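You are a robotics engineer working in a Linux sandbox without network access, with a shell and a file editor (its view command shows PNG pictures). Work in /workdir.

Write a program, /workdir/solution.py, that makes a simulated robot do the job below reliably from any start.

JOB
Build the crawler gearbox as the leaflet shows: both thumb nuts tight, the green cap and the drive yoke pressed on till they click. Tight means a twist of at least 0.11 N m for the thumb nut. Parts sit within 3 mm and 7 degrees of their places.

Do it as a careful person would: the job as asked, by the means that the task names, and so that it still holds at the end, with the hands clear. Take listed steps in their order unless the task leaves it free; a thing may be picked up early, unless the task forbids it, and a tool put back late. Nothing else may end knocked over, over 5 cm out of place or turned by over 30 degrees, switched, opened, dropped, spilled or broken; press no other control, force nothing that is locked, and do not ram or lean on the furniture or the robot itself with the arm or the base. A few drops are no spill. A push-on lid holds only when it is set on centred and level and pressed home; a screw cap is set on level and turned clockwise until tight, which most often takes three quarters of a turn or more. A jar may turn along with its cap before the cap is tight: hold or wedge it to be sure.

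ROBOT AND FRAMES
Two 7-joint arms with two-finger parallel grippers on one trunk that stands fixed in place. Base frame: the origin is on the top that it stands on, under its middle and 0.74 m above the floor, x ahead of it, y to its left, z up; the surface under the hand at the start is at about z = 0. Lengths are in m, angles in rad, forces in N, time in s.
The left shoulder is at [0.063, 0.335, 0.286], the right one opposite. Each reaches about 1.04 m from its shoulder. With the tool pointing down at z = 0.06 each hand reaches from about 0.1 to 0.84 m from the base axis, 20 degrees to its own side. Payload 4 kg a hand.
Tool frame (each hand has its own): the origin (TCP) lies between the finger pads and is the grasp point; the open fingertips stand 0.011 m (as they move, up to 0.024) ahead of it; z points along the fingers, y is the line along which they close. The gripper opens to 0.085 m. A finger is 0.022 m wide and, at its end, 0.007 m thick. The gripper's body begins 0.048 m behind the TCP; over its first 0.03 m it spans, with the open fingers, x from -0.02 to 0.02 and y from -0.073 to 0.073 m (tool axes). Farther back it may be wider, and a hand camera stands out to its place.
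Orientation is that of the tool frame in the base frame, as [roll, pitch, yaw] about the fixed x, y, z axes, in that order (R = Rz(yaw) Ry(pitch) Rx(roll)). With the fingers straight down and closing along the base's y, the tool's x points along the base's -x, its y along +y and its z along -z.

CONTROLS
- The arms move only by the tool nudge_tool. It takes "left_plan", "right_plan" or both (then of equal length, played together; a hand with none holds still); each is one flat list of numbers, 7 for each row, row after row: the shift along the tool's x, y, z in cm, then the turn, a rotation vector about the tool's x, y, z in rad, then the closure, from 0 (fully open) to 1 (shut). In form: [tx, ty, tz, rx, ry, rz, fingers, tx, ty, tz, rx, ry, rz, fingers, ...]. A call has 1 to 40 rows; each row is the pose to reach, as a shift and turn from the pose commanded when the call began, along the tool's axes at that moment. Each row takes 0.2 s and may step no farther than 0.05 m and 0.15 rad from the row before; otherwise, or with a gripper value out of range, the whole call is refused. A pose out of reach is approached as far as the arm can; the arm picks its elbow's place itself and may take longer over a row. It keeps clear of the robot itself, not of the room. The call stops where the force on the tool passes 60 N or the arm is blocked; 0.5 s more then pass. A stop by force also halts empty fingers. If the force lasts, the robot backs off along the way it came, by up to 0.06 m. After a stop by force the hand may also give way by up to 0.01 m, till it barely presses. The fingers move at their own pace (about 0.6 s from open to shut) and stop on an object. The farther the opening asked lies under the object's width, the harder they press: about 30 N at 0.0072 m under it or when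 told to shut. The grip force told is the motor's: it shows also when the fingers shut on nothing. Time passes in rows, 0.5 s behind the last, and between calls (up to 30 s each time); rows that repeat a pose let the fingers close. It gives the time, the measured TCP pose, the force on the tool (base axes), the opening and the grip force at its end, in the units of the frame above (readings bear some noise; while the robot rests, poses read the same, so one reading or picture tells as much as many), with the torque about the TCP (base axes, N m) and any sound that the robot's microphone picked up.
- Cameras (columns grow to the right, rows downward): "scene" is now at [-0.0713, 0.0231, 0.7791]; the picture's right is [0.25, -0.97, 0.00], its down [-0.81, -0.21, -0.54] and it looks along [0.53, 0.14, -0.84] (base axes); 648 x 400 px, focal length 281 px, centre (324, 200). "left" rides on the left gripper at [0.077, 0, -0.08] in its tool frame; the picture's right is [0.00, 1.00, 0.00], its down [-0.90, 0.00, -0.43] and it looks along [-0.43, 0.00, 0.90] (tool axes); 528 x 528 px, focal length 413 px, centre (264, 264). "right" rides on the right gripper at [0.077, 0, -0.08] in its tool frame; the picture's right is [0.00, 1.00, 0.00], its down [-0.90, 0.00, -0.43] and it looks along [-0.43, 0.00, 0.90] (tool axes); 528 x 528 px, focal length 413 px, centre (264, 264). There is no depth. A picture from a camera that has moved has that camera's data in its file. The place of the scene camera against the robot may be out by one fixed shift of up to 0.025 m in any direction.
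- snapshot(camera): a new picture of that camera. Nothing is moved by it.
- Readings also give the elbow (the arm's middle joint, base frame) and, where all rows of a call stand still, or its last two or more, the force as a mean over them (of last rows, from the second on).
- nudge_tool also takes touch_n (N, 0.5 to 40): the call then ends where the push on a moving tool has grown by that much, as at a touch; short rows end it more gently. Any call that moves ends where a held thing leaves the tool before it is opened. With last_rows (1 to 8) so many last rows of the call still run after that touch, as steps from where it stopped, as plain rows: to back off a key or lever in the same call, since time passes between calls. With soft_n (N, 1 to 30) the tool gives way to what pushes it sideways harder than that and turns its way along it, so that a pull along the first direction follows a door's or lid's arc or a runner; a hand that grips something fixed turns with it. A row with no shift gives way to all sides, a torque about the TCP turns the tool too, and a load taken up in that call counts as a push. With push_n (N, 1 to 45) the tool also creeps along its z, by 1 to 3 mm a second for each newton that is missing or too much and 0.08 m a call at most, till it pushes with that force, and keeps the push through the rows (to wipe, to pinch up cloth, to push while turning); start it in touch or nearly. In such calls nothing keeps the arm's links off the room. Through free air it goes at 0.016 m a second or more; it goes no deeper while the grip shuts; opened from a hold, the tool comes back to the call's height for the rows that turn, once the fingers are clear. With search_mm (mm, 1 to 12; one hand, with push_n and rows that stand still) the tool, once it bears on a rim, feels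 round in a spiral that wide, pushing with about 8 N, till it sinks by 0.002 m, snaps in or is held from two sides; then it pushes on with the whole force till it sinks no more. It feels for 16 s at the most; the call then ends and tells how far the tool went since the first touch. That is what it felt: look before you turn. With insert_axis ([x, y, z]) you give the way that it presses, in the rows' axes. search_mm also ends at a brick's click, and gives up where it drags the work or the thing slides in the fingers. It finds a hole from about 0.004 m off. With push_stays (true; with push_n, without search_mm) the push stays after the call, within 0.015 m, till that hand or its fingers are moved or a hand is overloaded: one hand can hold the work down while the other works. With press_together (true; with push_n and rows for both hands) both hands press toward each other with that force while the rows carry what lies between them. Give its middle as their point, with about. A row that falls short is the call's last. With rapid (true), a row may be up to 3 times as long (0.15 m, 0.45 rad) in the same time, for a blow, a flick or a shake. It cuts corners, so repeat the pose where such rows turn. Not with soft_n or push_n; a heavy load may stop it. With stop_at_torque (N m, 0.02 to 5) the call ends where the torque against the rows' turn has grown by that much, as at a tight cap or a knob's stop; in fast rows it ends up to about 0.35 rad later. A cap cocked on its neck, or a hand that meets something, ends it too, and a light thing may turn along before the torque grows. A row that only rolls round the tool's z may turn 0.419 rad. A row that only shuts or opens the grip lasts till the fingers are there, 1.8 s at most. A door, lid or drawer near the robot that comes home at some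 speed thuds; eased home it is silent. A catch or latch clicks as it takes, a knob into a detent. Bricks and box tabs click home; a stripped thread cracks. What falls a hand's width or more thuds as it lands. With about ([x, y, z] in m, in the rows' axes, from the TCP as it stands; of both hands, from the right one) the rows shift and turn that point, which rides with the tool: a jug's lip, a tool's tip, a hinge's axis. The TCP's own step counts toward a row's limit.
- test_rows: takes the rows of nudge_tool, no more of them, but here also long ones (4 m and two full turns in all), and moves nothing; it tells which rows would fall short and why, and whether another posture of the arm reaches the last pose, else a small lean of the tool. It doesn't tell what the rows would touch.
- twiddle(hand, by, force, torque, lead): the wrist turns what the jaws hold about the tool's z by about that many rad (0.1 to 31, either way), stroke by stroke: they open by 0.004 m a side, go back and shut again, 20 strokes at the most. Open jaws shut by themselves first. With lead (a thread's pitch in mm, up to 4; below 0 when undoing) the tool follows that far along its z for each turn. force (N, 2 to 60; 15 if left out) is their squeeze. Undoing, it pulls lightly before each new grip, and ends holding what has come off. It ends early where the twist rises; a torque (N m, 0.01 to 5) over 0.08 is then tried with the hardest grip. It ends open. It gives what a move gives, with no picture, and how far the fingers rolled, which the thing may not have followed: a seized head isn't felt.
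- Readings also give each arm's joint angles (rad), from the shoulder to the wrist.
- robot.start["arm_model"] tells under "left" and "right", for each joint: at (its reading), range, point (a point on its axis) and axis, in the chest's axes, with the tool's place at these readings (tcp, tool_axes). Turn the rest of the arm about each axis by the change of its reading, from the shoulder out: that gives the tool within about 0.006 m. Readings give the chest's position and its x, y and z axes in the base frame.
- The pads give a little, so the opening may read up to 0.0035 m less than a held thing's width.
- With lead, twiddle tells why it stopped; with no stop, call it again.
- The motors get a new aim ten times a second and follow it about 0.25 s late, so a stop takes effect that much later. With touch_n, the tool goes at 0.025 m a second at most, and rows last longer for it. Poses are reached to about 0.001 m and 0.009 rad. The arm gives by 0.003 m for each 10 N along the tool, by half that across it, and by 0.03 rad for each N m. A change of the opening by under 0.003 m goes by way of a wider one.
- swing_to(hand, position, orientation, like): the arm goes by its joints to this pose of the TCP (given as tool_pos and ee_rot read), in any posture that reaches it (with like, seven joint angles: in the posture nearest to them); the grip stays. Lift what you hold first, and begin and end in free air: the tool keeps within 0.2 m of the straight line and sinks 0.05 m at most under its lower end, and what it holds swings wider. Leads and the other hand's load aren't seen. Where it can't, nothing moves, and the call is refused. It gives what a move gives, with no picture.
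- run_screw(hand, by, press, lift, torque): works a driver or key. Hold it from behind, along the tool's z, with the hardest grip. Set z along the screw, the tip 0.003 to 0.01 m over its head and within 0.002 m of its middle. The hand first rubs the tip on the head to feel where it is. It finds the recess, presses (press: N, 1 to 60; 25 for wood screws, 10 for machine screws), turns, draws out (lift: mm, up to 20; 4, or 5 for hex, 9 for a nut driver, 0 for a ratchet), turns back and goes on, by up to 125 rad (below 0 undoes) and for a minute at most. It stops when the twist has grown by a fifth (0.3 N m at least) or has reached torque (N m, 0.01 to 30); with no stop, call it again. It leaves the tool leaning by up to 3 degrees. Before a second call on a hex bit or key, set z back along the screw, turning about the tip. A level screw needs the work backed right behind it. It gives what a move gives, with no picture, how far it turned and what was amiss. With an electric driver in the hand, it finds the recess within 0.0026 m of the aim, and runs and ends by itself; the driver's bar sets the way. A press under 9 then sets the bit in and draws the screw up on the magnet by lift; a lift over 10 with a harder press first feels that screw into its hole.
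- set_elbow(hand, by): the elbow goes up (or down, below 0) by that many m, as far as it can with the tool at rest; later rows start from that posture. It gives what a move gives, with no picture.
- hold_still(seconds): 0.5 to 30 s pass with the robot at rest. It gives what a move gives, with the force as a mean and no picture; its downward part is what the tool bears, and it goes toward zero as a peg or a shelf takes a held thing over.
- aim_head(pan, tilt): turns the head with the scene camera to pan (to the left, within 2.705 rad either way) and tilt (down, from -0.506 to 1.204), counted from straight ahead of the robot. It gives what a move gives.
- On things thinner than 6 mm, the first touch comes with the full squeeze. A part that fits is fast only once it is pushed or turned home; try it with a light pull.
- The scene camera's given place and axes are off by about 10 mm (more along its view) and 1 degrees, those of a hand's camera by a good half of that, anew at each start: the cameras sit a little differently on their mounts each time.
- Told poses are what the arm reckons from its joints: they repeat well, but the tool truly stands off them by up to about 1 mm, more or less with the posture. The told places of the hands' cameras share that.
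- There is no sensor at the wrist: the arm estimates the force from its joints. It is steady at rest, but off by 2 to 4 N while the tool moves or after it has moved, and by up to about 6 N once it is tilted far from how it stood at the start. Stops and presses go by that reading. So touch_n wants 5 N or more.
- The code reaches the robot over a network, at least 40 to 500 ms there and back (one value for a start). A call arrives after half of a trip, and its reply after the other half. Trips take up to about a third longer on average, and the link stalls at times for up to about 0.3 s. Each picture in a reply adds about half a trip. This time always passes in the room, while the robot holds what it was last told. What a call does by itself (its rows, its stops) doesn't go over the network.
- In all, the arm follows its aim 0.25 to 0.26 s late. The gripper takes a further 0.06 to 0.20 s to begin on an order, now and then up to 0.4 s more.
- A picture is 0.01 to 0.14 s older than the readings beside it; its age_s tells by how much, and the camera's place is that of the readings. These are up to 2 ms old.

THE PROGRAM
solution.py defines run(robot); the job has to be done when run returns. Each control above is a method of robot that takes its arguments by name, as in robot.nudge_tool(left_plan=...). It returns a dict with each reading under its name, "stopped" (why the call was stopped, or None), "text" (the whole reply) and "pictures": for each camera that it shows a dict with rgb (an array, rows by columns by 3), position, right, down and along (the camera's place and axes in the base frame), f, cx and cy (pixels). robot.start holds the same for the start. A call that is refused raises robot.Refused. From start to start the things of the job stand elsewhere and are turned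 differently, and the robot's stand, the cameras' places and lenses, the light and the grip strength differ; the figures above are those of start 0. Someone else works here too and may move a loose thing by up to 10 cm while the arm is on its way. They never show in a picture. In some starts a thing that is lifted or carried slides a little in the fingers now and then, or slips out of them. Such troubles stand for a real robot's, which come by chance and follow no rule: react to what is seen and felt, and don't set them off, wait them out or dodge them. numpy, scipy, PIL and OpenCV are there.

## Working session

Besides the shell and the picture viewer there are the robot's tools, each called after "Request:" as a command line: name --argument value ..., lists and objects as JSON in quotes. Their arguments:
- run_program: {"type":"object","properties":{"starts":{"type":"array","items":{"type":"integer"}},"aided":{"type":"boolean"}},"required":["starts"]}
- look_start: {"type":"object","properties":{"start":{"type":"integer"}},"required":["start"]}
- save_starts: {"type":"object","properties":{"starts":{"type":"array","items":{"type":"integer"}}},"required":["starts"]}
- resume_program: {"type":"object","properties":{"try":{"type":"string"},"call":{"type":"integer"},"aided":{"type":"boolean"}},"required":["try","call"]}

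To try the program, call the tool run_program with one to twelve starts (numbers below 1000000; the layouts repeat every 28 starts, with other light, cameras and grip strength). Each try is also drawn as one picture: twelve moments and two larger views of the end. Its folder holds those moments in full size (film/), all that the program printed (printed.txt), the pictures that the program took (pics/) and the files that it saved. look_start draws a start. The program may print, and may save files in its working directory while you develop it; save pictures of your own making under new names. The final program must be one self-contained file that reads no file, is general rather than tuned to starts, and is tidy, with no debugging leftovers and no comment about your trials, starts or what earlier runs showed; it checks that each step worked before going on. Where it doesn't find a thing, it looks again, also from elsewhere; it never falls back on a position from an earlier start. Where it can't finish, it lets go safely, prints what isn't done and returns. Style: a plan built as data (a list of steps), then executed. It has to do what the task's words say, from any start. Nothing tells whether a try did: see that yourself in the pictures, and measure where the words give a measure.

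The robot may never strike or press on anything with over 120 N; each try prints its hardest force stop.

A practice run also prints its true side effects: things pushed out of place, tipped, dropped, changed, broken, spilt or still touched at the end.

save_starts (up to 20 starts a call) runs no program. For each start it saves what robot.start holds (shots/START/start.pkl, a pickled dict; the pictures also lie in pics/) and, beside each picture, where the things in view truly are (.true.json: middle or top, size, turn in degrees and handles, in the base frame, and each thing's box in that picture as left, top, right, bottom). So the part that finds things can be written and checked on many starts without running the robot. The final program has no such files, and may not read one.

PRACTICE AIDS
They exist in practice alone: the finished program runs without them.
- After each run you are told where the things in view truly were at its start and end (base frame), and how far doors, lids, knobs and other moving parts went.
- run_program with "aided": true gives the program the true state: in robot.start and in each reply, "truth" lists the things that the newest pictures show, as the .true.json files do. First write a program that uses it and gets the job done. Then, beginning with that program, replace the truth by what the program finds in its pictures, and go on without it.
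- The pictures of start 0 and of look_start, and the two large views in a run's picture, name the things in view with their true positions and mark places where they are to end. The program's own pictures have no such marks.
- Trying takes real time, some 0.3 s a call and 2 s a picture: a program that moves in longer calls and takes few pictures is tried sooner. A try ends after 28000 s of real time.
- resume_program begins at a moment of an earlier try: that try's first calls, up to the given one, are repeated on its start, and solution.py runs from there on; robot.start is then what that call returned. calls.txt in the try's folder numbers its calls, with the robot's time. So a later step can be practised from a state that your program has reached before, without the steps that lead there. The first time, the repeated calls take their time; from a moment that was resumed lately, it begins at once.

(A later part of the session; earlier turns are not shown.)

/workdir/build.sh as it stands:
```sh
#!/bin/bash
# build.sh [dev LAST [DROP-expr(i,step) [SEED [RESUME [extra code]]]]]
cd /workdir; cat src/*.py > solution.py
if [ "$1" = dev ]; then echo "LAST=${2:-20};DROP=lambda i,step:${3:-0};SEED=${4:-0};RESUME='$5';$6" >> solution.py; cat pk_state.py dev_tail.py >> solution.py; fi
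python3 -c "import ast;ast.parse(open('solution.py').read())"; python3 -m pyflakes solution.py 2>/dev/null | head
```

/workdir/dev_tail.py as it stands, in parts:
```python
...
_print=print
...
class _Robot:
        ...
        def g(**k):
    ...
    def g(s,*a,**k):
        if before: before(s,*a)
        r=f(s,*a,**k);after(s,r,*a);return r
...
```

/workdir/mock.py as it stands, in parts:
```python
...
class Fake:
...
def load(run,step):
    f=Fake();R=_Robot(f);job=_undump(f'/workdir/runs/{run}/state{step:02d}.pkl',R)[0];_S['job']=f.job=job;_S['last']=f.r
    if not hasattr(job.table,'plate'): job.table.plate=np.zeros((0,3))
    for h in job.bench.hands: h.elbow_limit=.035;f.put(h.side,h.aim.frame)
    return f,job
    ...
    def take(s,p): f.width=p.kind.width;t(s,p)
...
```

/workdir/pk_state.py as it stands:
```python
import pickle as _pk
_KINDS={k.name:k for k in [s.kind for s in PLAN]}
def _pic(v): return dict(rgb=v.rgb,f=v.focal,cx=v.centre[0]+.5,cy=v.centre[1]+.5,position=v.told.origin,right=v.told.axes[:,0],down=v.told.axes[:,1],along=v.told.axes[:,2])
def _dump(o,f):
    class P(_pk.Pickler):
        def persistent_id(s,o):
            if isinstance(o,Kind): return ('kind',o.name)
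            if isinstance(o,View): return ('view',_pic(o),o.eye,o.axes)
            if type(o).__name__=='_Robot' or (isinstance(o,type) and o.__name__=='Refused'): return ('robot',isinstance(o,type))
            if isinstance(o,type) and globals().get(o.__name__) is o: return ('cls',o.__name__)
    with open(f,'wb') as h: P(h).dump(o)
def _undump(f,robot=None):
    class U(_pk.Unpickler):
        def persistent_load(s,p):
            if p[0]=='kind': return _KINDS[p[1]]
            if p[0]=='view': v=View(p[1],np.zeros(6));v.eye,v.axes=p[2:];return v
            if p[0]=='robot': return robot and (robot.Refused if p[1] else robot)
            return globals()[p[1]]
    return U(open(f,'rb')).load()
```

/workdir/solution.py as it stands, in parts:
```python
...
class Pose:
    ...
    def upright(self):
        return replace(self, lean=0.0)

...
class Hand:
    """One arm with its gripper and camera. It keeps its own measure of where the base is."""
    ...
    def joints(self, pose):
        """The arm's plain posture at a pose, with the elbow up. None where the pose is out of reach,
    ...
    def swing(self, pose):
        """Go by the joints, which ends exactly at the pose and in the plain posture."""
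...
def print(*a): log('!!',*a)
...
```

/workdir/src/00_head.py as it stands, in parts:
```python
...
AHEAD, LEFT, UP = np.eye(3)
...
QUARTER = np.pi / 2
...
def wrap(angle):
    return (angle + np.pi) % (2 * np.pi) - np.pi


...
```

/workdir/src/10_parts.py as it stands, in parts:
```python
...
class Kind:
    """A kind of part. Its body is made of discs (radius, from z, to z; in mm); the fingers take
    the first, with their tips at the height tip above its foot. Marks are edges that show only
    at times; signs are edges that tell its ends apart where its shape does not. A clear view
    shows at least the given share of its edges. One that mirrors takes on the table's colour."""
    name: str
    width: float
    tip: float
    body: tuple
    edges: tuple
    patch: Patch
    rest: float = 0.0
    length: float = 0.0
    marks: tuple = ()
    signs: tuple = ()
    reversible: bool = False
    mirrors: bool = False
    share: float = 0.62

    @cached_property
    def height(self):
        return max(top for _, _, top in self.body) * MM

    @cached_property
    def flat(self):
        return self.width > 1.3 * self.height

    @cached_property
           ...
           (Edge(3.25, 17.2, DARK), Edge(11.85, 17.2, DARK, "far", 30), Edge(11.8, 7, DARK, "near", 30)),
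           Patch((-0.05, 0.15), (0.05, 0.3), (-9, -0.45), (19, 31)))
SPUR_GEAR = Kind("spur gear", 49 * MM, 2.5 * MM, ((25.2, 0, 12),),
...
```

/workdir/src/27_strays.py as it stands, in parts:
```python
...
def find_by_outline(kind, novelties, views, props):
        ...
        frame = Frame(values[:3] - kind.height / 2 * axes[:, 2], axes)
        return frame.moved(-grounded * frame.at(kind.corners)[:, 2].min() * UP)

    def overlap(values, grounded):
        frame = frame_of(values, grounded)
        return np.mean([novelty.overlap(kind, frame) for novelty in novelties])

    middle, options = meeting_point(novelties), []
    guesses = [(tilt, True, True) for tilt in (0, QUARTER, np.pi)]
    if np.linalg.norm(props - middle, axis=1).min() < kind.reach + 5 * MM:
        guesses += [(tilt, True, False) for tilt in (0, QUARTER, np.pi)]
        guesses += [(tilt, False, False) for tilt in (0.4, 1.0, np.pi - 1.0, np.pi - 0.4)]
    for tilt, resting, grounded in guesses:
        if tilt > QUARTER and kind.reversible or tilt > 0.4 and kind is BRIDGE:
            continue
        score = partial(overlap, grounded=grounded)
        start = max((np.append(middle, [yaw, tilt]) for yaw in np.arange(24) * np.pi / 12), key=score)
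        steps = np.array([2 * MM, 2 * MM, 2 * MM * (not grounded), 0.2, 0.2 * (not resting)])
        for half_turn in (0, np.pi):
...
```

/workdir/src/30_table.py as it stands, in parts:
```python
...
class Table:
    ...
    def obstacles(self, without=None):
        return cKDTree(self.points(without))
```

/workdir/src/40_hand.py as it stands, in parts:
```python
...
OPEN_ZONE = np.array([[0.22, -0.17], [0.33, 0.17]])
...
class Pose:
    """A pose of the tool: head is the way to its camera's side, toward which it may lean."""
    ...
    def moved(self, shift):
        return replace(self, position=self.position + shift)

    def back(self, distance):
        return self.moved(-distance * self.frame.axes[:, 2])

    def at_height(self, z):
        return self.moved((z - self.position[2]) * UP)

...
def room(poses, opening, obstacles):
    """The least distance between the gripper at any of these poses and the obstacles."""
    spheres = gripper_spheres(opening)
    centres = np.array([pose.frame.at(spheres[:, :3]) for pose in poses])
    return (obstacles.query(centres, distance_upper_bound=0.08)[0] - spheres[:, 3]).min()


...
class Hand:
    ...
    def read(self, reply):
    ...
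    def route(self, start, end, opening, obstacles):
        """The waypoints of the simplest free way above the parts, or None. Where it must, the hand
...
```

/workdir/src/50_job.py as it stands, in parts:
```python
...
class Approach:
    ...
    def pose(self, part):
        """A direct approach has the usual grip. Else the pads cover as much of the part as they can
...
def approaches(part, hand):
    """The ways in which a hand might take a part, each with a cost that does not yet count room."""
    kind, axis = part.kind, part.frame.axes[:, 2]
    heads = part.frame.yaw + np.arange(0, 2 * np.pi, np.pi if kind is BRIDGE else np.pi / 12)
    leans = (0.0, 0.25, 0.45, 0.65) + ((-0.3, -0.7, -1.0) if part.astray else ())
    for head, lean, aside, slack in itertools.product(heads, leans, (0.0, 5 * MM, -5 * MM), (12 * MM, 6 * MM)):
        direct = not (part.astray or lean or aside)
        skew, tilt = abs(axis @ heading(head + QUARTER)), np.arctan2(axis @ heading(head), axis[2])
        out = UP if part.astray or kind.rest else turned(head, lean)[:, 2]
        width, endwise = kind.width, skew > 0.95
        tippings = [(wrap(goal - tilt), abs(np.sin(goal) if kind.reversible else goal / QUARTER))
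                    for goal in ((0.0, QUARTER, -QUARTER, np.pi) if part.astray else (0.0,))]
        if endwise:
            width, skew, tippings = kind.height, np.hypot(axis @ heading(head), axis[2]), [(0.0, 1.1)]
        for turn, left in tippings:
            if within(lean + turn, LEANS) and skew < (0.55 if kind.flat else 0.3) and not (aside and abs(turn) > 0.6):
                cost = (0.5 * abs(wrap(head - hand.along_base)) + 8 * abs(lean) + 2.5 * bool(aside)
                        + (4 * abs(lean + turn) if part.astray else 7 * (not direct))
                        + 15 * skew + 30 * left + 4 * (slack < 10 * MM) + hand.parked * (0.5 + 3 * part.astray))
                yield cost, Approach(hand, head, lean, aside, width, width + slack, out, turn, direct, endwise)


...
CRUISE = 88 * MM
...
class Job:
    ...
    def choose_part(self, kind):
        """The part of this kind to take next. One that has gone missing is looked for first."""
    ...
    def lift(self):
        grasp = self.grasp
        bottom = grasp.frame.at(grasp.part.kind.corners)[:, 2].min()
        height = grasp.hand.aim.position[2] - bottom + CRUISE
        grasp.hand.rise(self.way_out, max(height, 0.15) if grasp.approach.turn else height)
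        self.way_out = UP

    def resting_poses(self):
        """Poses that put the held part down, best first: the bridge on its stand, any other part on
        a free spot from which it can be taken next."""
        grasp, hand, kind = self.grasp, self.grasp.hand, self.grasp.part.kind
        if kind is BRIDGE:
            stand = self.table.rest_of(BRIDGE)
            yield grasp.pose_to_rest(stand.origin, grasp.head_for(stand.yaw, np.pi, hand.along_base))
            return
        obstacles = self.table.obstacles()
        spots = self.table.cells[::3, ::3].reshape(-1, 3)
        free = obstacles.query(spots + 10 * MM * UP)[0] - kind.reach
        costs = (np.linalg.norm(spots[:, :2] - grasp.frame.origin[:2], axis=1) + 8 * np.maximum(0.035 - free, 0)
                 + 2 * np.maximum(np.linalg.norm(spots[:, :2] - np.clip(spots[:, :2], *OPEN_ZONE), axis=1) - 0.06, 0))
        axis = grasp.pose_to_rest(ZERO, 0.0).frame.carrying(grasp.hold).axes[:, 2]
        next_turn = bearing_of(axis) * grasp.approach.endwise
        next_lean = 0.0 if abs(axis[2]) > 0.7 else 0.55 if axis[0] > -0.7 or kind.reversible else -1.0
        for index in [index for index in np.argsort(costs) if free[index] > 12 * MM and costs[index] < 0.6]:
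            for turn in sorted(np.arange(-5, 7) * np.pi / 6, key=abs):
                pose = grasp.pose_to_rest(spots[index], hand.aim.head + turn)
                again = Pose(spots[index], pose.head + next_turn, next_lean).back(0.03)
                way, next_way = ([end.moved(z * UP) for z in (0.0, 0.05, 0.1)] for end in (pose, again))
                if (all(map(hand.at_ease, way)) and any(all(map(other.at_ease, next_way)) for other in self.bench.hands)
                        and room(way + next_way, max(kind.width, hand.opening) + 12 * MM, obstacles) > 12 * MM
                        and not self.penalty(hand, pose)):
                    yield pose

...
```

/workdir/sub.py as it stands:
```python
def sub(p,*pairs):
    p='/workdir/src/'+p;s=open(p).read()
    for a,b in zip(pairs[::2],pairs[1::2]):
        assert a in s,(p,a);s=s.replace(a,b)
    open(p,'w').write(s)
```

```bash
cd /workdir; cat t38.py; cat vhead.py; python3 -W ignore t38.py 028_start58:136 028_start58:141 028_start58:146 028_start58:156 028_start58:161 028_start65:83
```

```text
import sys;sys.argv.append('new')
from t36 import *
from exv import tile
ims=[]
for a in sys.argv[1:-1]:
    r,n=a.split(':');d=exload2(r,int(n));k=d['kind']
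    N=[x for x in (x.around(k,d['place']) for x in d['close']+d['changes']*d['same']) if x]
    p=find_stray(k,N,d['views'],d['points'])
    print(a,k.name,len(d['views']),len(N),p and '%s t%.2f a%d ov%s sh%.2f'%(p.middle*1000,np.arccos(min(1,p.frame.axes[2,2])),p.astray,np.array([x.overlap(k,p.frame) for x in N]),fit(d['views'],k.edges,p.frame,shifts(AHEAD,LEFT),0)[1]))
    def full(x):
        R=np.zeros(x.view.rgb.shape[:2],bool);h,w=x.region.shape;R[x.corner[1]:x.corner[1]+h,x.corner[0]:x.corner[0]+w]=x.region;return Novelty(x.view,R,R*0)
    L=[full(x) for x in N][:5];ims+=[label(tile(x,k,d['place'],p),a[-7:] if not i else '') for i,x in enumerate(L)]+[np.zeros((150,150,3),np.uint8)]*(5-len(L))
sheet(ims,5)
import glob,pickle,json,sys
for _f in sorted(glob.glob('/workdir/src/[0-8]*.py')): exec(compile(open(_f).read(),_f,'exec'))
from dataclasses import replace
np.set_printoptions(precision=2,suppress=True,linewidth=160)
def draw(V,edges,F,half=None,size=380,dots=True):
    c=V.project(F.at(np.mean([[e.x,e.y,e.z] for e in edges],0)*MM));half=half or int(max(e.radius+abs(e.x) for e in edges)*MM*1.5*413/np.linalg.norm(V.eye-F.origin)+18);k=size/(2*half)
    M=np.array([[k,0,size/2-k*c[0]],[0,k,size/2-k*c[1]]]);im=cv2.warpAffine(V.rgb,M,(size,size),flags=cv2.INTER_CUBIC)
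    im=np.clip(255*(im/255.)**0.75,0,255).astype(np.uint8)
    for e in edges if dots else ():
        p=trace(e,F.local(V.eye))[0];p=p[:,p.shape[1]//2]
        for u in V.project(F.at(p)): cv2.circle(im,tuple(np.rint((u-c)*k+size/2).astype(int).tolist()),1 if size>250 else 0,(0,255,255),-1)
    return np.ascontiguousarray(im[::-1,::-1])
def sheet(ims,cols,f='/tmp/m.png'):
    ims=list(ims);ims+=[ims[0]*0]*(-len(ims)%cols);cv2.imwrite(f,np.vstack([np.hstack(ims[i:i+cols]) for i in range(0,len(ims),cols)])[...,::-1])
def label(im,t): cv2.putText(im,t,(3,13),0,0.42,(255,255,0),1,cv2.LINE_AA);return im
KINDS={s.kind.name:s.kind for s in PLAN}
def loadv(run,n,mount=None):
    d=pickle.load(open(glob.glob(f'/workdir/runs/{run}/v{n:03d}_*')[0],'rb'));V=View(d['pic'],d['mount'] if mount is None else mount)
    V.tool=Frame(*d['tool']);V.mount=d['mount'];V.base=d['base'] and Frame(*d['base']);V.side=d['side'];V.opening=d['opening'];V.held=d['held'] and (KINDS[d['held'][0]],Frame(*d['held'][1:]));return V

exec(open("/workdir/pk_state.py").read())
undump=_undump
Hand.elbow_limit=0.035
Table.plate=np.zeros((0,3))
028_start58:136 thumb nut 3 3 [175.71 251.7   11.8 ] t1.57 a1 ov[0.85 0.87 0.89] sh0.44
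028_start58:141 thumb nut 3 3 [242.91 285.86   8.5 ] t3.14 a1 ov[0.74 0.86 0.95] sh0.13
028_start58:146 thumb nut 3 3 [379.89 305.07   8.5 ] t3.14 a1 ov[0.92 0.88 0.91] sh0.19
028_start58:156 thumb nut 3 3 [407.87 315.41   8.5 ] t3.14 a1 ov[0.71 0.87 0.69] sh0.34
028_start58:161 thumb nut 3 3 [101.11 210.84   8.5 ] t3.14 a1 ov[0.91 0.94 0.91] sh0.24
028_start65:83 thumb nut 3 3 [231.91 124.96   8.5 ] t0.00 a0 ov[0.69 0.88 0.89] sh0.28
```

View /tmp/m.png

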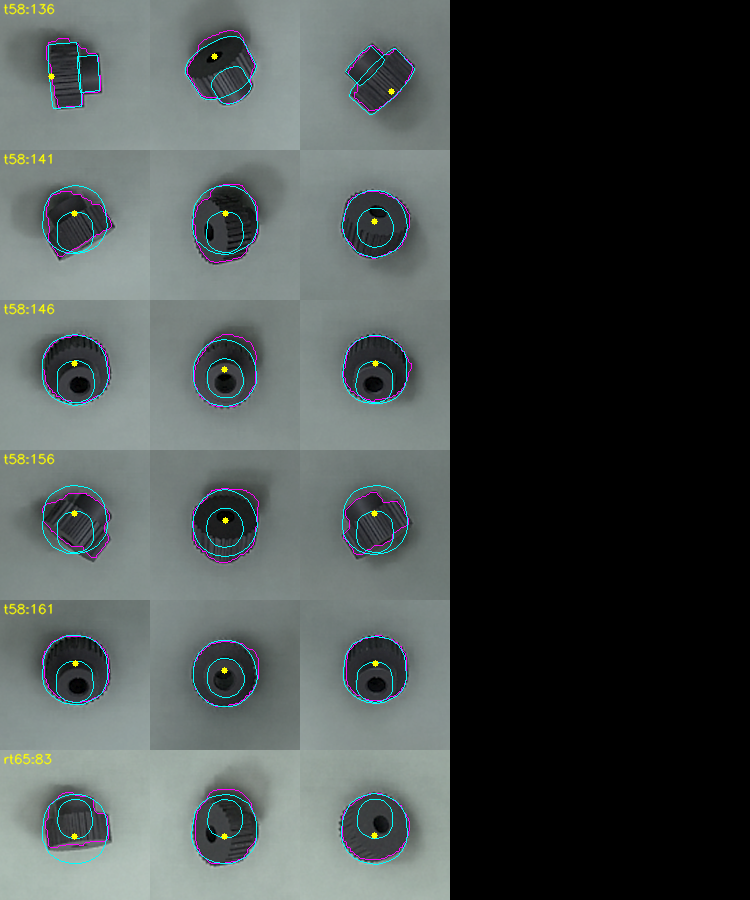

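```bash
cd /workdir; python3 - <<'E'
from sub import sub
sub('10_parts.py','''    shows at least the given share of its edges. One that mirrors takes on the table's colour."""''','''    shows at least the given share of its edges. One that mirrors takes on the table's colour.
    On the table it can come to rest at the given tilts."""''',
'''    share: float = 0.62
''','''    share: float = 0.62
    tilts: tuple = (0.0, QUARTER, np.pi)
''','''(-9, -0.45), (19, 31)))''','''(-9, -0.45), (19, 31)), tilts=(0.0, 0.92, QUARTER, np.pi))''')
sub('27_strays.py','''    guesses = [(tilt, True, True) for tilt in (0, QUARTER, np.pi)]''','''    guesses = [(tilt, True, True) for tilt in kind.tilts]''',
'''(tilt, True, False) for tilt in (0, QUARTER, np.pi)]''','''(tilt, True, False) for tilt in kind.tilts]''')
E
python3 -W ignore t38.py 028_start58:141 028_start58:146 028_start58:156 028_start65:83 028_start65:161 028_start66:116 028_start66:121 028_start66:126 028_start58:126 028_start58:131
cat > t41.py <<'E'
exec(open('/workdir/mock.py').read().split("if __name__")[0])
import time
def case(run,step,ex):
    f,job=load(run,step);part=_undump(f'/workdir/runs/{run}/ex{ex:03d}.pkl')['part'];k=part.kind
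    old=job.choose_part(k);job.table.loose.remove(old);job.table.loose.append(part);f.width=k.width
    t=time.time();job.take(part);g=job.grasp;h=g.hand;a=g.approach;_print(run,ex,k.name,part.middle*1000,h.side,'head %.2f lean %.2f turn %.2f'%(wrap(a.head),a.lean,a.turn),'%.1fs'%(time.time()-t))
    job.lift();t=time.time();P=list(itertools.islice(job.resting_poses(),60));ob=job.table.obstacles()
    ok=[bool(h.route(h.aim,p.at_height(max(h.aim.position[2],p.position[2]+CRUISE)),h.opening,ob)) for p in P]
    _print('  poses',len(P),'routes',sum(ok),'%.1fs'%(time.time()-t),[(np.round(p.position*1000).tolist(),round(float(wrap(p.head)),1)) for p in P[:3]])
    return job
if __name__=='__main__':
    case('028_start57',6,203);case('028_start65',9,176);case('028_start66',4,116);case('028_start58',4,146)
E
./build.sh dev 20; python3 -W ignore t41.py
```

```text
028_start58:141 thumb nut 3 3 [242.91 285.86   8.5 ] t3.14 a1 ov[0.74 0.86 0.95] sh0.13
028_start58:146 thumb nut 3 3 [379.89 305.07   8.5 ] t3.14 a1 ov[0.92 0.88 0.91] sh0.19
028_start58:156 thumb nut 3 3 [406.63 312.91  10.32] t0.92 a1 ov[0.81 0.86 0.8 ] sh0.59
028_start65:83 thumb nut 3 3 [233.91 123.46  10.32] t0.92 a1 ov[0.82 0.86 0.9 ] sh0.84
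028_start65:161 thumb nut 3 3 [231.67 120.28  10.32] t0.92 a1 ov[0.82 0.86 0.9 ] sh0.71
028_start66:116 thumb nut 3 3 [315.66 205.01  10.32] t0.92 a1 ov[0.9  0.84 0.91] sh0.87
028_start66:121 thumb nut 3 3 [315.87 204.94  10.32] t0.92 a1 ov[0.91 0.84 0.86] sh0.90
028_start66:126 thumb nut 3 3 [303.62 220.26  11.8 ] t1.57 a1 ov[0.86 0.87 0.94] sh0.29
028_start58:126 thumb nut 3 3 [178.01 251.    11.8 ] t1.57 a1 ov[0.81 0.82 0.77] sh0.27
028_start58:131 thumb nut 3 3 [178.31 251.39  11.8 ] t1.57 a1 ov[0.88 0.88 0.88] sh0.45
028_start57 203 thumb nut [ 384.5 -144.6    8.5] right head 1.63 lean 0.45 turn -1.57 0.1s
  poses 0 routes 0 0.6s []
028_start65 176 thumb nut [193.1 162.    8.5] right head -0.85 lean 0.45 turn -1.57 0.2s
  poses 7 routes 0 1.0s [([77.0, 201.0, 18.0], -0.3), ([62.0, 186.0, 18.0], -0.3), ([47.0, 186.0, 18.0], -0.3)]
028_start66 116 thumb nut [316.9 204.5  11.8] left head 1.25 lean 0.45 turn -1.57 0.2s
  poses 0 routes 0 0.9s []
028_start58 146 thumb nut [379.9 305.1   8.5] left head -1.43 lean 0.45 turn -1.57 0.1s
  poses 0 routes 0 0.6s []
```

```bash
cd /workdir; cat > t42.py <<'E'
exec(open('/workdir/t41.py').read().split("if __name__")[0])
for run,step in (('028_start57',6),('028_start65',9),('028_start66',4),('028_start58',4),('028_start56',3)):
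    f,job=load(run,step);ob=job.table.obstacles();spots=job.table.cells[::3,::3].reshape(-1,3);free=ob.query(spots+.01*UP)[0]-.015
    ok=(free>.012)&(np.linalg.norm(spots[:,:2]-np.clip(spots[:,:2],*OPEN_ZONE),axis=1)<.25);spots=spots[ok][::3]
    for h in job.bench.hands:
        s=''
        for lean in (-1.12,-.92,-.75,-.6,-.45,.57):
            n=[0,0,0]
            for p in spots:
                for head in np.arange(12)*np.pi/6:
                    P=Pose(p+.008*UP,head,lean).back(.024);way=[P.moved(z*UP) for z in (0,.05,.1)]
                    if all(map(h.at_ease,way)):
                        n[0]+=1
                        if room(way,.036,ob)>.012:
                            n[1]+=1
                            if n[1]%5==0: n[2]+=5*bool(h.route(Pose(np.array([.28,0,.15]),-h.sign*QUARTER,0),P.at_height(.15),.024,ob))
            s+=' %.2f:%s'%(lean,n)
        _print(run,len(spots),h.side,s)
E
time python3 -W ignore t42.py
```

```text
Traceback (most recent call last):
  File "/workdir/t42.py", line 1, in <module>
    exec(open('/workdir/t41.py').read().split("if __name__")[0])
    ~~~~^^^^^^^^^^^^^^^^^^^^^^^^^^^^^^^^^^^^^^^^^^^^^^^^^^^^^^^^
  File "<string>", line 1
    exec(open('/workdir/mock.py').read().split("
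                                               ^
SyntaxError: unterminated string literal (detected at line 1)

real	0m0.023s
user	0m0.015s
sys	0m0.007s
```

```bash
cd /workdir; sed -i 's/^exec(open(.\/workdir\/t41.py.).*/exec(open("\/workdir\/mock.py").read().split("if __name__")[0])/' t42.py; time python3 -W ignore t42.py
```

```text
028_start57 289 left  -1.12:[284, 35, 35] -0.92:[384, 109, 105] -0.75:[568, 240, 225] -0.60:[807, 411, 395] -0.45:[1078, 554, 530] 0.57:[1501, 660, 640]
028_start57 289 right  -1.12:[260, 6, 5] -0.92:[316, 38, 30] -0.75:[424, 97, 80] -0.60:[583, 189, 180] -0.45:[805, 317, 300] 0.57:[1562, 556, 540]
028_start65 301 left  -1.12:[328, 24, 20] -0.92:[405, 119, 115] -0.75:[560, 250, 230] -0.60:[696, 369, 335] -0.45:[850, 441, 405] 0.57:[1348, 498, 470]
028_start65 301 right  -1.12:[325, 20, 15] -0.92:[405, 99, 90] -0.75:[531, 193, 175] -0.60:[640, 301, 270] -0.45:[810, 389, 370] 0.57:[1344, 412, 370]
028_start66 344 left  -1.12:[339, 37, 35] -0.92:[420, 124, 115] -0.75:[568, 230, 210] -0.60:[673, 315, 290] -0.45:[819, 386, 370] 0.57:[1579, 648, 635]
028_start66 344 right  -1.12:[416, 119, 115] -0.92:[513, 254, 245] -0.75:[704, 417, 410] -0.60:[914, 552, 520] -0.45:[1192, 668, 640] 0.57:[1645, 629, 620]
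028_start58 288 left  -1.12:[277, 26, 25] -0.92:[361, 74, 70] -0.75:[462, 138, 125] -0.60:[563, 204, 190] -0.45:[636, 258, 255] 0.57:[1191, 375, 355]
028_start58 288 right  -1.12:[358, 61, 60] -0.92:[445, 178, 170] -0.75:[583, 303, 290] -0.60:[751, 410, 370] -0.45:[927, 509, 495] 0.57:[1349, 522, 490]
028_start56 321 left  -1.12:[276, 14, 10] -0.92:[362, 70, 60] -0.75:[501, 171, 150] -0.60:[651, 267, 250] -0.45:[839, 364, 340] 0.57:[1532, 567, 550]
028_start56 321 right  -1.12:[335, 31, 30] -0.92:[423, 129, 120] -0.75:[566, 263, 245] -0.60:[721, 396, 375] -0.45:[961, 522, 505] 0.57:[1553, 619, 615]
real	0m58.790s
user	0m58.860s
sys	0m0.124s
```

```bash
cd /workdir; python3 - <<'E'
from sub import sub
sub('50_job.py','''        for turn, left in tippings:
            if within''','''        for turn, left in tippings:
            turn += np.clip(np.clip(lean + turn, -0.6, 0.6) - (lean + turn), -0.3, 0.3) * (abs(turn) > 0.6 and not kind.rest)
            if within''',
'''(4 * abs(lean + turn) if part.astray else 7 * (not direct))''','''(np.interp(abs(lean + turn), (0, 0.8, 1.2), (0, 3, 9)) if part.astray else 7 * (not direct))''',
'costs[index] < 0.6]','costs[index] < 1.0]')
E
cat src/*.py > solution.py; cat >> solution.py <<'E'
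def run(robot):
    np.set_printoptions(precision=2,suppress=True)
    H=[Hand(robot,s) for s in ('left','right')]
    for h in H: print(h.side,h.pose.position*1000,'%.2f %.2f'%(h.pose.head,h.pose.lean),np.array(h.angles),np.array(h.joints(h.pose) or [0]),h.elbow*1000,'drift %.3f'%h.elbow_drift,h.opening)
    h=min(H,key=lambda h:h.opening);h.closure=1.0
    def t(n,p):
        try: h.swing(p);print(n,'ok',np.array(h.angles))
        except (Trouble,robot.Refused) as e: print(n,e)
    p=h.aim;t('same',p);t('up',p.moved(.05*UP));t('upright',p.upright.moved(.05*UP));t('mid',Pose(np.array([.33,.1*h.sign,.4]),-h.sign*QUARTER))
E
```

```text
(no output)
```

Request:
resume_program --try "028_start59" --call 622

```text
start 59: the program ran to its end; ended at 1140 s after 4 calls; force stops 0; side effects: gb shaft in is still touched; picture: runs/029_start59/film.png
truly, at the start (base frame, m): ball bearing middle [0.053, 0.178, 0.004], turned -64.0 degrees; ball bearing middle [0.175, 0.28, 0.004], turned 0.0 degrees; ball bearing middle [-0.004, 0.085, 0.004], turned 22.0 degrees; ball bearing middle [0.382, -0.019, 0.004], turned 75.0 degrees; ball bearing middle [0.201, 0.196, 0.004], turned -139.0 degrees; ball bearing middle [0.131, 0.019, 0.004], turned 5.0 degrees; long shaft middle [0.38, 0.135, 0.039], turned -99.0 degrees; short shaft middle [0.373, 0.091, 0.029], turned -99.0 degrees; output shaft middle [0.386, 0.18, 0.034], turned -99.0 degrees; small gear middle [0.151, -0.053, 0.008], turned 93.0 degrees; idler gear middle [0.383, -0.249, 0.008], turned 26.0 degrees; large gear middle [0.246, -0.184, 0.008], turned 20.0 degrees; spur gear middle [0.058, -0.083, 0.006], turned -8.0 degrees; bearing bridge middle [0.316, -0.05, 0.016], turned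 -91.0 degrees; spacer middle [0.41, -0.095, 0.012], turned 91.0 degrees; spacer middle [0.412, -0.188, 0.012], turned 165.0 degrees
truly, at the end (base frame, m): ball bearing middle [0.053, 0.178, 0.004], turned -64.0 degrees; ball bearing middle [0.175, 0.28, 0.004], turned 0.0 degrees; ball bearing middle [-0.004, 0.085, 0.004], turned 22.0 degrees; ball bearing middle [0.382, -0.019, 0.004], turned 75.0 degrees; ball bearing middle [0.201, 0.196, 0.004], turned -139.0 degrees; ball bearing middle [0.131, 0.019, 0.004], turned 5.0 degrees; long shaft middle [0.33, -0.118, 0.364], turned -35.0 degrees; output shaft middle [0.386, 0.18, 0.034], turned -99.0 degrees; small gear middle [0.151, -0.053, 0.008], turned 93.0 degrees; idler gear middle [0.383, -0.249, 0.008], turned 26.0 degrees; large gear middle [0.246, -0.184, 0.008], turned 20.0 degrees; spur gear middle [0.058, -0.083, 0.006], turned -8.0 degrees; bearing bridge middle [0.326, -0.052, 0.016], turned -86.0 degrees; spacer middle [0.41, -0.095, 0.012], turned 91.0 degrees; spacer middle [0.412, -0.188, 0.012], turned 165.0 degrees; thumb nut middle [0.28, 0.266, 0.009], turned 18.0 degrees
left [500.2 330.  600.3] -0.00 -0.60 [ 0.19 -0.03  0.18  1.11  0.01  1.47  0.  ] [ 0.02 -0.03  0.    1.11  0.01  1.47 -0.01] [ 48.7 338.  705.9] drift 0.003 0.0244
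right [267.4 225.1 151.9] 1.67 -0.76 [ 0.48  0.74 -0.75  1.93 -0.79  0.01  1.54] [ 0.99  0.6   0.    1.94 -1.65  0.45  2.19] [ 313.1 -207.   598.9] drift 0.140 0.008
same it found no way there; nothing moved
up ok [ 0.95  0.49 -0.04  1.9  -1.33  0.45  1.86]
upright ok [ 1.21  0.76 -0.01  1.07  0.    1.32  0.46]
mid ok [ 0.74  0.09  0.04  1.46 -0.    1.59  0.88]
```

Request:
resume_program --try "028_start69" --call 472

```text
start 69: the program ran to its end; ended at 696 s after 4 calls; force stops 0; side effects: none; picture: runs/030_start69/film.png
truly, at the start (base frame, m): ball bearing middle [0.268, 0.184, 0.004], turned -161.0 degrees; ball bearing middle [0.334, 0.155, 0.004], turned -26.0 degrees; ball bearing middle [0.147, 0.084, 0.004], turned 14.0 degrees; ball bearing middle [0.192, 0.208, 0.004], turned -155.0 degrees; ball bearing middle [0.043, 0.25, 0.004], turned 37.0 degrees; long shaft middle [0.391, 0.018, 0.039], turned -103.0 degrees; short shaft middle [0.381, -0.026, 0.029], turned -103.0 degrees; output shaft middle [0.401, 0.062, 0.034], turned -103.0 degrees; small gear middle [0.299, -0.247, 0.008], turned 32.0 degrees; idler gear middle [0.275, -0.189, 0.008], turned -174.0 degrees; large gear middle [0.175, -0.237, 0.008], turned 20.0 degrees; spur gear middle [0.428, -0.299, 0.006], turned 81.0 degrees; bearing bridge middle [0.31, -0.047, 0.016], turned -90.0 degrees; spacer middle [0.28, 0.143, 0.012], turned 177.0 degrees; spacer middle [0.334, -0.173, 0.012], turned 161.0 degrees; thumb nut middle [0.138, 0.017, 0.009], turned -62.0 degrees
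truly, at the end (base frame, m): ball bearing middle [0.268, 0.184, 0.004], turned -161.0 degrees; ball bearing middle [0.147, 0.084, 0.004], turned 14.0 degrees; ball bearing middle [0.192, 0.208, 0.004], turned -155.0 degrees; ball bearing middle [0.043, 0.25, 0.004], turned 37.0 degrees; long shaft middle [0.017, -0.176, 0.004], turned 105.0 degrees; output shaft middle [0.401, 0.062, 0.034], turned -103.0 degrees; small gear middle [0.299, -0.247, 0.008], turned 32.0 degrees; idler gear middle [0.275, -0.189, 0.008], turned -174.0 degrees; large gear middle [0.175, -0.237, 0.008], turned 20.0 degrees; spur gear middle [0.428, -0.299, 0.006], turned 81.0 degrees; bearing bridge middle [0.31, -0.047, 0.016], turned -90.0 degrees; spacer middle [0.28, 0.143, 0.012], turned 177.0 degrees; spacer middle [0.334, -0.173, 0.012], turned 161.0 degrees; thumb nut middle [0.138, 0.017, 0.009], turned -62.0 degrees; thumb nut middle [0.147, -0.138, 0.009], turned -67.0 degrees; retaining cap middle [0.375, -0.333, 0.008], turned -4.0 degrees
left [ 220.2 -169.9  128.1] -0.01 -0.25 [ 1.58  0.66  0.3   1.58  0.08  0.87 -1.39] [ 1.41  0.66  0.    1.55  0.31  0.91 -1.59] [ 62.   68.9 616. ] drift -0.044 0.0196
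right [ 499.5 -330.3  600.2] 0.00 -0.60 [ 0.16 -0.03  0.15  1.11  0.01  1.47 -0.  ] [ 0.02 -0.04  0.    1.11  0.01  1.47 -0.01] [  47.9 -337.   705.9] drift 0.002 0.0852
same ok [ 1.41  0.65  0.01  1.57  0.3   0.9  -1.58]
up ok [ 1.4   0.59  0.    1.5   0.29  1.02 -1.54]
upright ok [ 1.25  0.62 -0.01  1.42  0.01  1.1  -1.25]
mid ok [ 0.65  0.1  -0.06  1.46  0.01  1.58  0.86]
```

```bash
cd /workdir; sed -n 27,45p runs/028_start69/log.txt | cut -c1-200; grep -c . runs/028_start69/calls.txt; sed -n 470,500p runs/028_start69/calls.txt | awk '{printf "%s %s %s; ",$1,$2,substr($4,1,2)}'
```

```text
 approach long shaft [  49.2 -168.5    4. ] left head 3.13 lean 0.45 turn -1.57 slack 12 call 445
!! long shaft: it found no way there; nothing moved
 approach long shaft [  49.2 -168.5    4. ] left head -0.01 lean -1.00 turn 1.57 slack 12 call 468
!! long shaft: it found no way there; nothing moved
 approach long shaft [  49.2 -168.5    4. ] left head 3.13 lean 0.45 turn -1.57 slack 12 call 477
!! long shaft: it found no way there; nothing moved
 approach long shaft [  49.2 -168.5    4. ] left head -0.01 lean -1.00 turn 1.57 slack 12 call 480
!! long shaft: it found no way there; nothing moved
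 approach long shaft [  49.2 -168.5    4. ] left head 3.13 lean 0.45 turn -1.57 slack 12 call 483
!! long shaft: it found no way there; nothing moved
 approach long shaft [  49.2 -168.5    4. ] right head -2.89 lean 0.65 turn -1.57 slack 12 call 486
!! long shaft: it found no way there; nothing moved
 approach long shaft [  49.2 -168.5    4. ] left head -0.01 lean -1.00 turn 1.57 slack 12 call 488
!! long shaft: it found no way there; nothing moved
 approach long shaft [  49.2 -168.5    4. ] left head 3.13 lean 0.45 turn -1.57 slack 12 call 491
!! long shaft: it found no way there; nothing moved
 approach long shaft [  49.2 -168.5    4. ] right head -2.89 lean 0.65 turn -1.57 slack 12 call 494
!! long shaft: it found no way there; nothing moved
 approach long shaft [  49.2 -168.5    4. ] left head -2.89 lean -0.30 turn 0.00 slack 12 call 496
729
470 679.4 nu; 471 682.2 nu; 472 684.9 nu; 473 689.2 nu; 474 691.1 nu; 475 692.3 nu; 476 693.7 nu; 477 695.0 nu; 478 696.4 nu; 479 697.6 nu; 480 699.1 nu; 481 700.4 nu; 482 701.9 nu; 483 703.3 nu; 484 704.5 nu; 485 705.9 nu; 486 707.2 nu; 487 708.7 nu; 488 710.1 nu; 489 711.3 nu; 490 712.6 nu; 491 714.0 nu; 492 715.3 nu; 493 716.7 nu; 494 718.0 nu; 495 719.4 nu; 496 720.7 nu; 497 722.1 nu; 498 723.5 nu; 499 724.8 nu; 500 726.2 nu; 
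```

```bash
cd /workdir; grep -n -i "leant\|ELBOW left" runs/028_start66/log.txt | sed 's/  */ /g' | cut -c1-250 | tail -14; sed -n 1890,1904p runs/028_start66/calls.txt | awk '{printf "%s %s %s; ",$1,$2,substr($4,1,2)}'; echo; grep -l leant runs/02[4-8]*/log.txt; grep -h "ELBOW left 3[89]\|ELBOW left 4" runs/02[6-8]*/log.txt | grep '#' | sed 's/  */ /g' | cut -c1-130 | awk 'NR%3==0' | head -30
```

```text
59: ELBOW left 384 #505 nudge_tool [219.6 170.2 288.1] [0.796, -0.169, 0.01, 2.073, 0.005, 1.239, 0.784]
60: ELBOW left 390 #506 nudge_tool [220. 169.1 341.5] [0.792, -0.192, 0.005, 1.915, 0.003, 1.431, 0.784]
61: #506 nudge_tool {} t840 [220. 169.1 341.5] F [0.1, -1.7, -1.9] M [0.28, -0.02, -0.01] w26.0 the left upper arm leant on something, up to 28 N
62: ELBOW left 391 #507 nudge_tool [221.3 167.8 396.3] [0.789, -0.192, 0.003, 1.742, 0.003, 1.611, 0.787]
63: #507 nudge_tool {} t841 [221.3 167.8 396.3] F [1.4, -2.1, -0.6] M [0.28, 0.13, 0.12] w26.0 the left upper arm leant on something, up to 40 N | hardest press of base, trunk or arm so far: 40 N
64: #508 swing_to {} t845 [500.4 330.2 600.1] F [0.1, -2.8, -0.7] M [0.05, 0.04, 0.33] w26.0 the left upper arm leant on something, up to 37 N | hardest press of base, trunk or arm so far: 40 N
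365: ELBOW left -200 [ 446.4 -207.9 150.7] h-1.12 l-1.12 [116. -22.1 510. ] [256.1 108.1 585. ]
1452: #1902 nudge_tool {'touch_n': 6.0} t3373 [357.4 221.2 52.1] F [0.9, -0.5, -1.0] M [-0.39, 0.23, -0.07] w35.6 the left upper arm leant on something, up to 65 N | hardest press of base, trunk or arm so far: 64 N | stopped in row 5: the arm was blo
1453: #1903 nudge_tool {'touch_n': 6.0} t3378 [360. 220.1 30.9] F [0.6, -0.7, -1.1] M [-0.42, 0.12, -0.06] w35.6 the left upper arm leant on something, up to 61 N | hardest press of base, trunk or arm so far: 64 N | stopped in row 18: the arm was blo
1890 3351.2 nu; 1891 3352.5 nu; 1892 3353.9 nu; 1893 3355.5 nu; 1894 3357.5 nu; 1895 3359.7 nu; 1896 3362.1 nu; 1897 3364.3 nu; 1898 3365.5 nu; 1899 3367.9 sw; 1900 3369.3 nu; 1901 3370.5 nu; 1902 3372.9 nu; 1903 3378.5 nu; 1904 3379.9 nu; 
runs/024_start34/log.txt
runs/028_start66/log.txt
 ELBOW left 384 #1068 swing_to [451.6 422.9 127.4] [-0.267, 0.457, -0.04, 1.922, 0.024, 0.764, 1.782]
 ELBOW left 387 #1137 nudge_tool [220.1 147.1 370.6] [0.845, -0.171, 0.0, 1.806, -0.002, 1.504, 0.726]
 ELBOW left 404 #1200 nudge_tool [219.7 170.6 342.9] [0.939, -0.213, 0.122, 1.925, 0.024, 1.422, 0.745]
 ELBOW left 381 #1234 nudge_tool [353.2 433.5 130.9] [-0.394, 0.29, -0.061, 2.194, 0.028, 0.661, 1.881]
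 ELBOW left 383 #876 swing_to [449.5 422.7 126.8] [-0.265, 0.452, -0.037, 1.93, 0.023, 0.757, 1.787]
 ELBOW left 391 #1270 nudge_tool [220. 170.2 344. ] [0.745, -0.204, -0.028, 1.916, -0.003, 1.428, 0.798]
 ELBOW left 393 #1411 nudge_tool [219.5 170.9 345.2] [0.754, -0.208, -0.016, 1.915, -0.005, 1.433, 0.799]
 ELBOW left 403 #1422 nudge_tool [185.8 259.8 57.4] [-0.264, 0.663, -0.03, 2.457, -0.51, 0.66, -0.042]
 ELBOW left 403 #1425 swing_to [186.1 260.2 27.6] [-0.232, 0.773, 0.014, 2.459, -0.627, 0.581, 0.105]
 ELBOW left 412 #1433 nudge_tool [185.6 260.3 39.4] [-0.278, 0.73, -0.045, 2.461, -0.541, 0.593, 0.0]
 ELBOW left 405 #1436 swing_to [185.7 260.5 27.4] [-0.239, 0.773, 0.009, 2.459, -0.621, 0.578, 0.098]
 ELBOW left 391 #1450 nudge_tool [219.9 170.2 343.9] [0.752, -0.204, -0.019, 1.916, -0.005, 1.428, 0.799]
 ELBOW left 394 #900 nudge_tool [219.7 170.1 345.1] [0.775, -0.204, 0.0, 1.913, -0.003, 1.433, 0.794]
 ELBOW left 393 #481 nudge_tool [367.3 251.9 27.7] [-0.218, 0.689, -0.08, 2.213, -0.757, 0.546, -0.489]
 ELBOW left 392 #935 nudge_tool [225.1 169.9 400.2] [0.744, -0.204, -0.014, 1.737, -0.003, 1.606, 0.813]
 ELBOW left 385 #1724 nudge_tool [219.7 155.4 344. ] [0.754, -0.178, -0.056, 1.895, -0.01, 1.422, 0.763]
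 ELBOW left 390 #1772 nudge_tool [219.9 157.9 345.3] [0.833, -0.183, 0.01, 1.895, 0.003, 1.428, 0.745]
 ELBOW left 384 #505 nudge_tool [219.6 170.2 288.1] [0.796, -0.169, 0.01, 2.073, 0.005, 1.239, 0.784]
 ELBOW left 382 #1326 nudge_tool [219.5 170.5 287.9] [0.738, -0.169, -0.031, 2.073, -0.007, 1.237, 0.805]
 ELBOW left 386 #1495 swing_to [219.8 148.3 400.4] [0.824, -0.173, -0.016, 1.714, -0.002, 1.6, 0.73]
 ELBOW left 397 #1502 nudge_tool [128.6 148.7 240.1] [1.124, -0.168, -0.211, 2.243, 0.087, 1.101, 1.189]
 ELBOW left 407 #1505 swing_to [105.9 148.4 240.2] [1.511, -0.185, -0.031, 2.264, 0.152, 1.112, 1.197]
 ELBOW left 389 #1509 nudge_tool [112.5 146.4 240.3] [1.431, -0.14, -0.044, 2.229, 0.129, 1.14, 0.909]
 ELBOW left 393 #2048 nudge_tool [219.6 170.5 342.7] [0.75, -0.208, -0.023, 1.923, -0.003, 1.422, 0.799]
```

```bash
cd /workdir; n=$(grep -n "call 1753" runs/028_start58/log.txt | cut -d: -f1); sed -n "$n,+16p" runs/028_start58/log.txt | sed 's/  */ /g' | cut -c1-330; grep -h "did not get there\|out of the" runs/02[4-8]*/log.txt | sed 's/.*: the/the/' | cut -c1-110 | sort | uniq -c | sort -rn | head; grep -l "out of the" runs/02[4-8]*/log.txt
```

```text
 approach thumb nut [101.1 210.8 17. ] right head 0.26 lean 0.45 turn -1.57 slack 12 call 1753
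 #1767 nudge_tool {} t3180 [125.3 199.3 150.5] F [-0.7, 1.1, -2.7] M [0.02, -0.37, -0.66] w24.1 right hand out of reach, approached as far as the arm can: row 10 (row 10: the arm would meet the other arm; short by 0.003 m and 0.035 rad)
 #1769 nudge_tool {} t3183 [121.1 199.3 49.2] F [-1.8, 0.1, -3.6] M [-0.13, -0.7, -0.38] w24.1 right hand out of reach, approached as far as the arm can: row 4 (row 4: the arm would meet the robot's body; short by 0.019 m and 0.0 rad)
!! thumb nut: the right hand did not get there: out of reach
 #1772 nudge_tool {} t3187 [121.9 199.9 131.7] F [-3.0, -0.4, -3.0] M [-0.12, -0.57, -0.33] w24.1 right hand out of reach, approached as far as the arm can: row 3 (row 3: the arm would meet the robot's body; short by 0.018 m and 0.0 rad)
!! thumb nut: the right hand did not get there: out of reach
 #1776 nudge_tool {} t3193 [121.4 200. 152.1] F [-3.0, -0.2, -3.3] M [-0.07, -0.69, -0.38] w24.1 right hand out of reach, approached as far as the arm can: row 2 (row 2: the arm would meet the robot's body; short by 0.03 m and 0.017 rad)
!! thumb nut: the right hand did not get there: out of reach
 #1778 nudge_tool {} t3196 [121.4 200. 152.1] F [-2.7, 0.0, -3.6] M [-0.09, -0.68, -0.42] w24.1 right hand out of reach, approached as far as the arm can: row 2 (row 2: the arm would meet the robot's body; short by 0.025 m and 0.017 rad)
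!! thumb nut: the right hand did not get there: out of reach
FAILED thumb nut
 #1780 nudge_tool {} t3198 [124.6 199.5 152.1] F [-2.5, 0.3, -4.6] M [-0.24, -0.72, -0.48] w24.1 right hand out of reach, approached as far as the arm can: row 2 (row 2: the arm would meet the other arm; short by 0.013 m and 0.035 rad)
!! put: the right hand did not get there: out of reach
 #1782 nudge_tool {} t3201 [120.2 198.9 152.1] F [-1.8, -0.3, -3.8] M [-0.1, -0.59, -0.44] w24.1 right hand out of reach, approached as far as the arm can: row 2 (row 2: the arm would meet the robot's body; short by 0.017 m and 0.0 rad)
!! put: the right hand did not get there: out of reach
 #1784 nudge_tool {} t3204 [120.2 199. 152.1] F [-2.1, -0.5, -3.4] M [-0.07, -0.58, -0.42] w24.1 right hand out of reach, approached as far as the arm can: row 2 (row 2: the arm would meet the robot's body; short by 0.025 m and 0.017 rad)
!! put: the right hand did not get there: out of reach
     26 the right hand did not get there: out of reach
     18 the right hand did not get there: test
     18 the left hand did not get there: test
     11 the held thing left the tool; the commanded pose is now the measured one
      6 the left hand did not get there: out of reach
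      1 the arm was blocked (upper arm on something outside); the commanded pose is now the measured one
      1 !! thumb nut: out of the right hand's reach
runs/028_start65/log.txt
```

```bash
cd /workdir; for r in 026_start29 026_start35 026_start37 026_start30 028_start61; do awk '/^STEP/{p=($2>=18)} p' runs/$r/log.txt | grep "push_n\|foot\|check" | sed 's/  */ /g; s/ F \[.*w[0-9.]* / /' | cut -c1-170 | head -12; echo; done 2>/dev/null
```

```text
 foot [37.6 0.4 62.5] left 11.6
 #1229 nudge_tool {'push_n': 10, 'search_mm': 3} t2159 [228.6 -80.8 81.2] 3: it sank and bears again, or is held from two sides
 check v166 dz 0.2 share 0.64 True col 0.76
 foot [-37. 0.2 66.6] left 3.3
 #1270 nudge_tool {'push_n': 10} t2221 [228. -7.1 95. ] 
 #1271 nudge_tool {'push_n': 15} t2223 [228.1 -7. 94. ] heard: snap
 check v172 dz 1.1 share 0.63 True col 0.98

 foot [166.7 -41.4 -0.4] left 3.6
 foot [38.2 0.8 53.4] left 2.3
 check v169 dz 0.0 share 0.56 True col 0.74
 foot [-36.6 0.5 66.6] left 3.8
 #1316 nudge_tool {'push_n': 10} t2468 [227.3 -4.9 92.9] heard: snap
 check v175 dz 1.0 share 0.67 True col 1.00

 foot [37.5 0.8 53.4] left 2.2
 check v164 dz -0.2 share 0.69 False col 0.71
 #1323 nudge_tool {'push_n': 10} t2821 [ 276.6 -131.3 80.4] 
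 #1324 nudge_tool {'push_n': 15} t2823 [ 276.7 -131.4 80.3] 
 #1325 nudge_tool {'push_n': 15} t2826 [ 276.7 -131.5 80.3] 
 #1326 nudge_tool {'push_n': 20} t2828 [ 276.8 -131.6 80.2] 
 #1327 nudge_tool {'push_n': 25} t2831 [ 276.5 -131.5 77.3] 
 foot [38.2 -0.8 51.8] left 0.0
 foot [ 41.4 -92.1 -3.1] left 0.0
```

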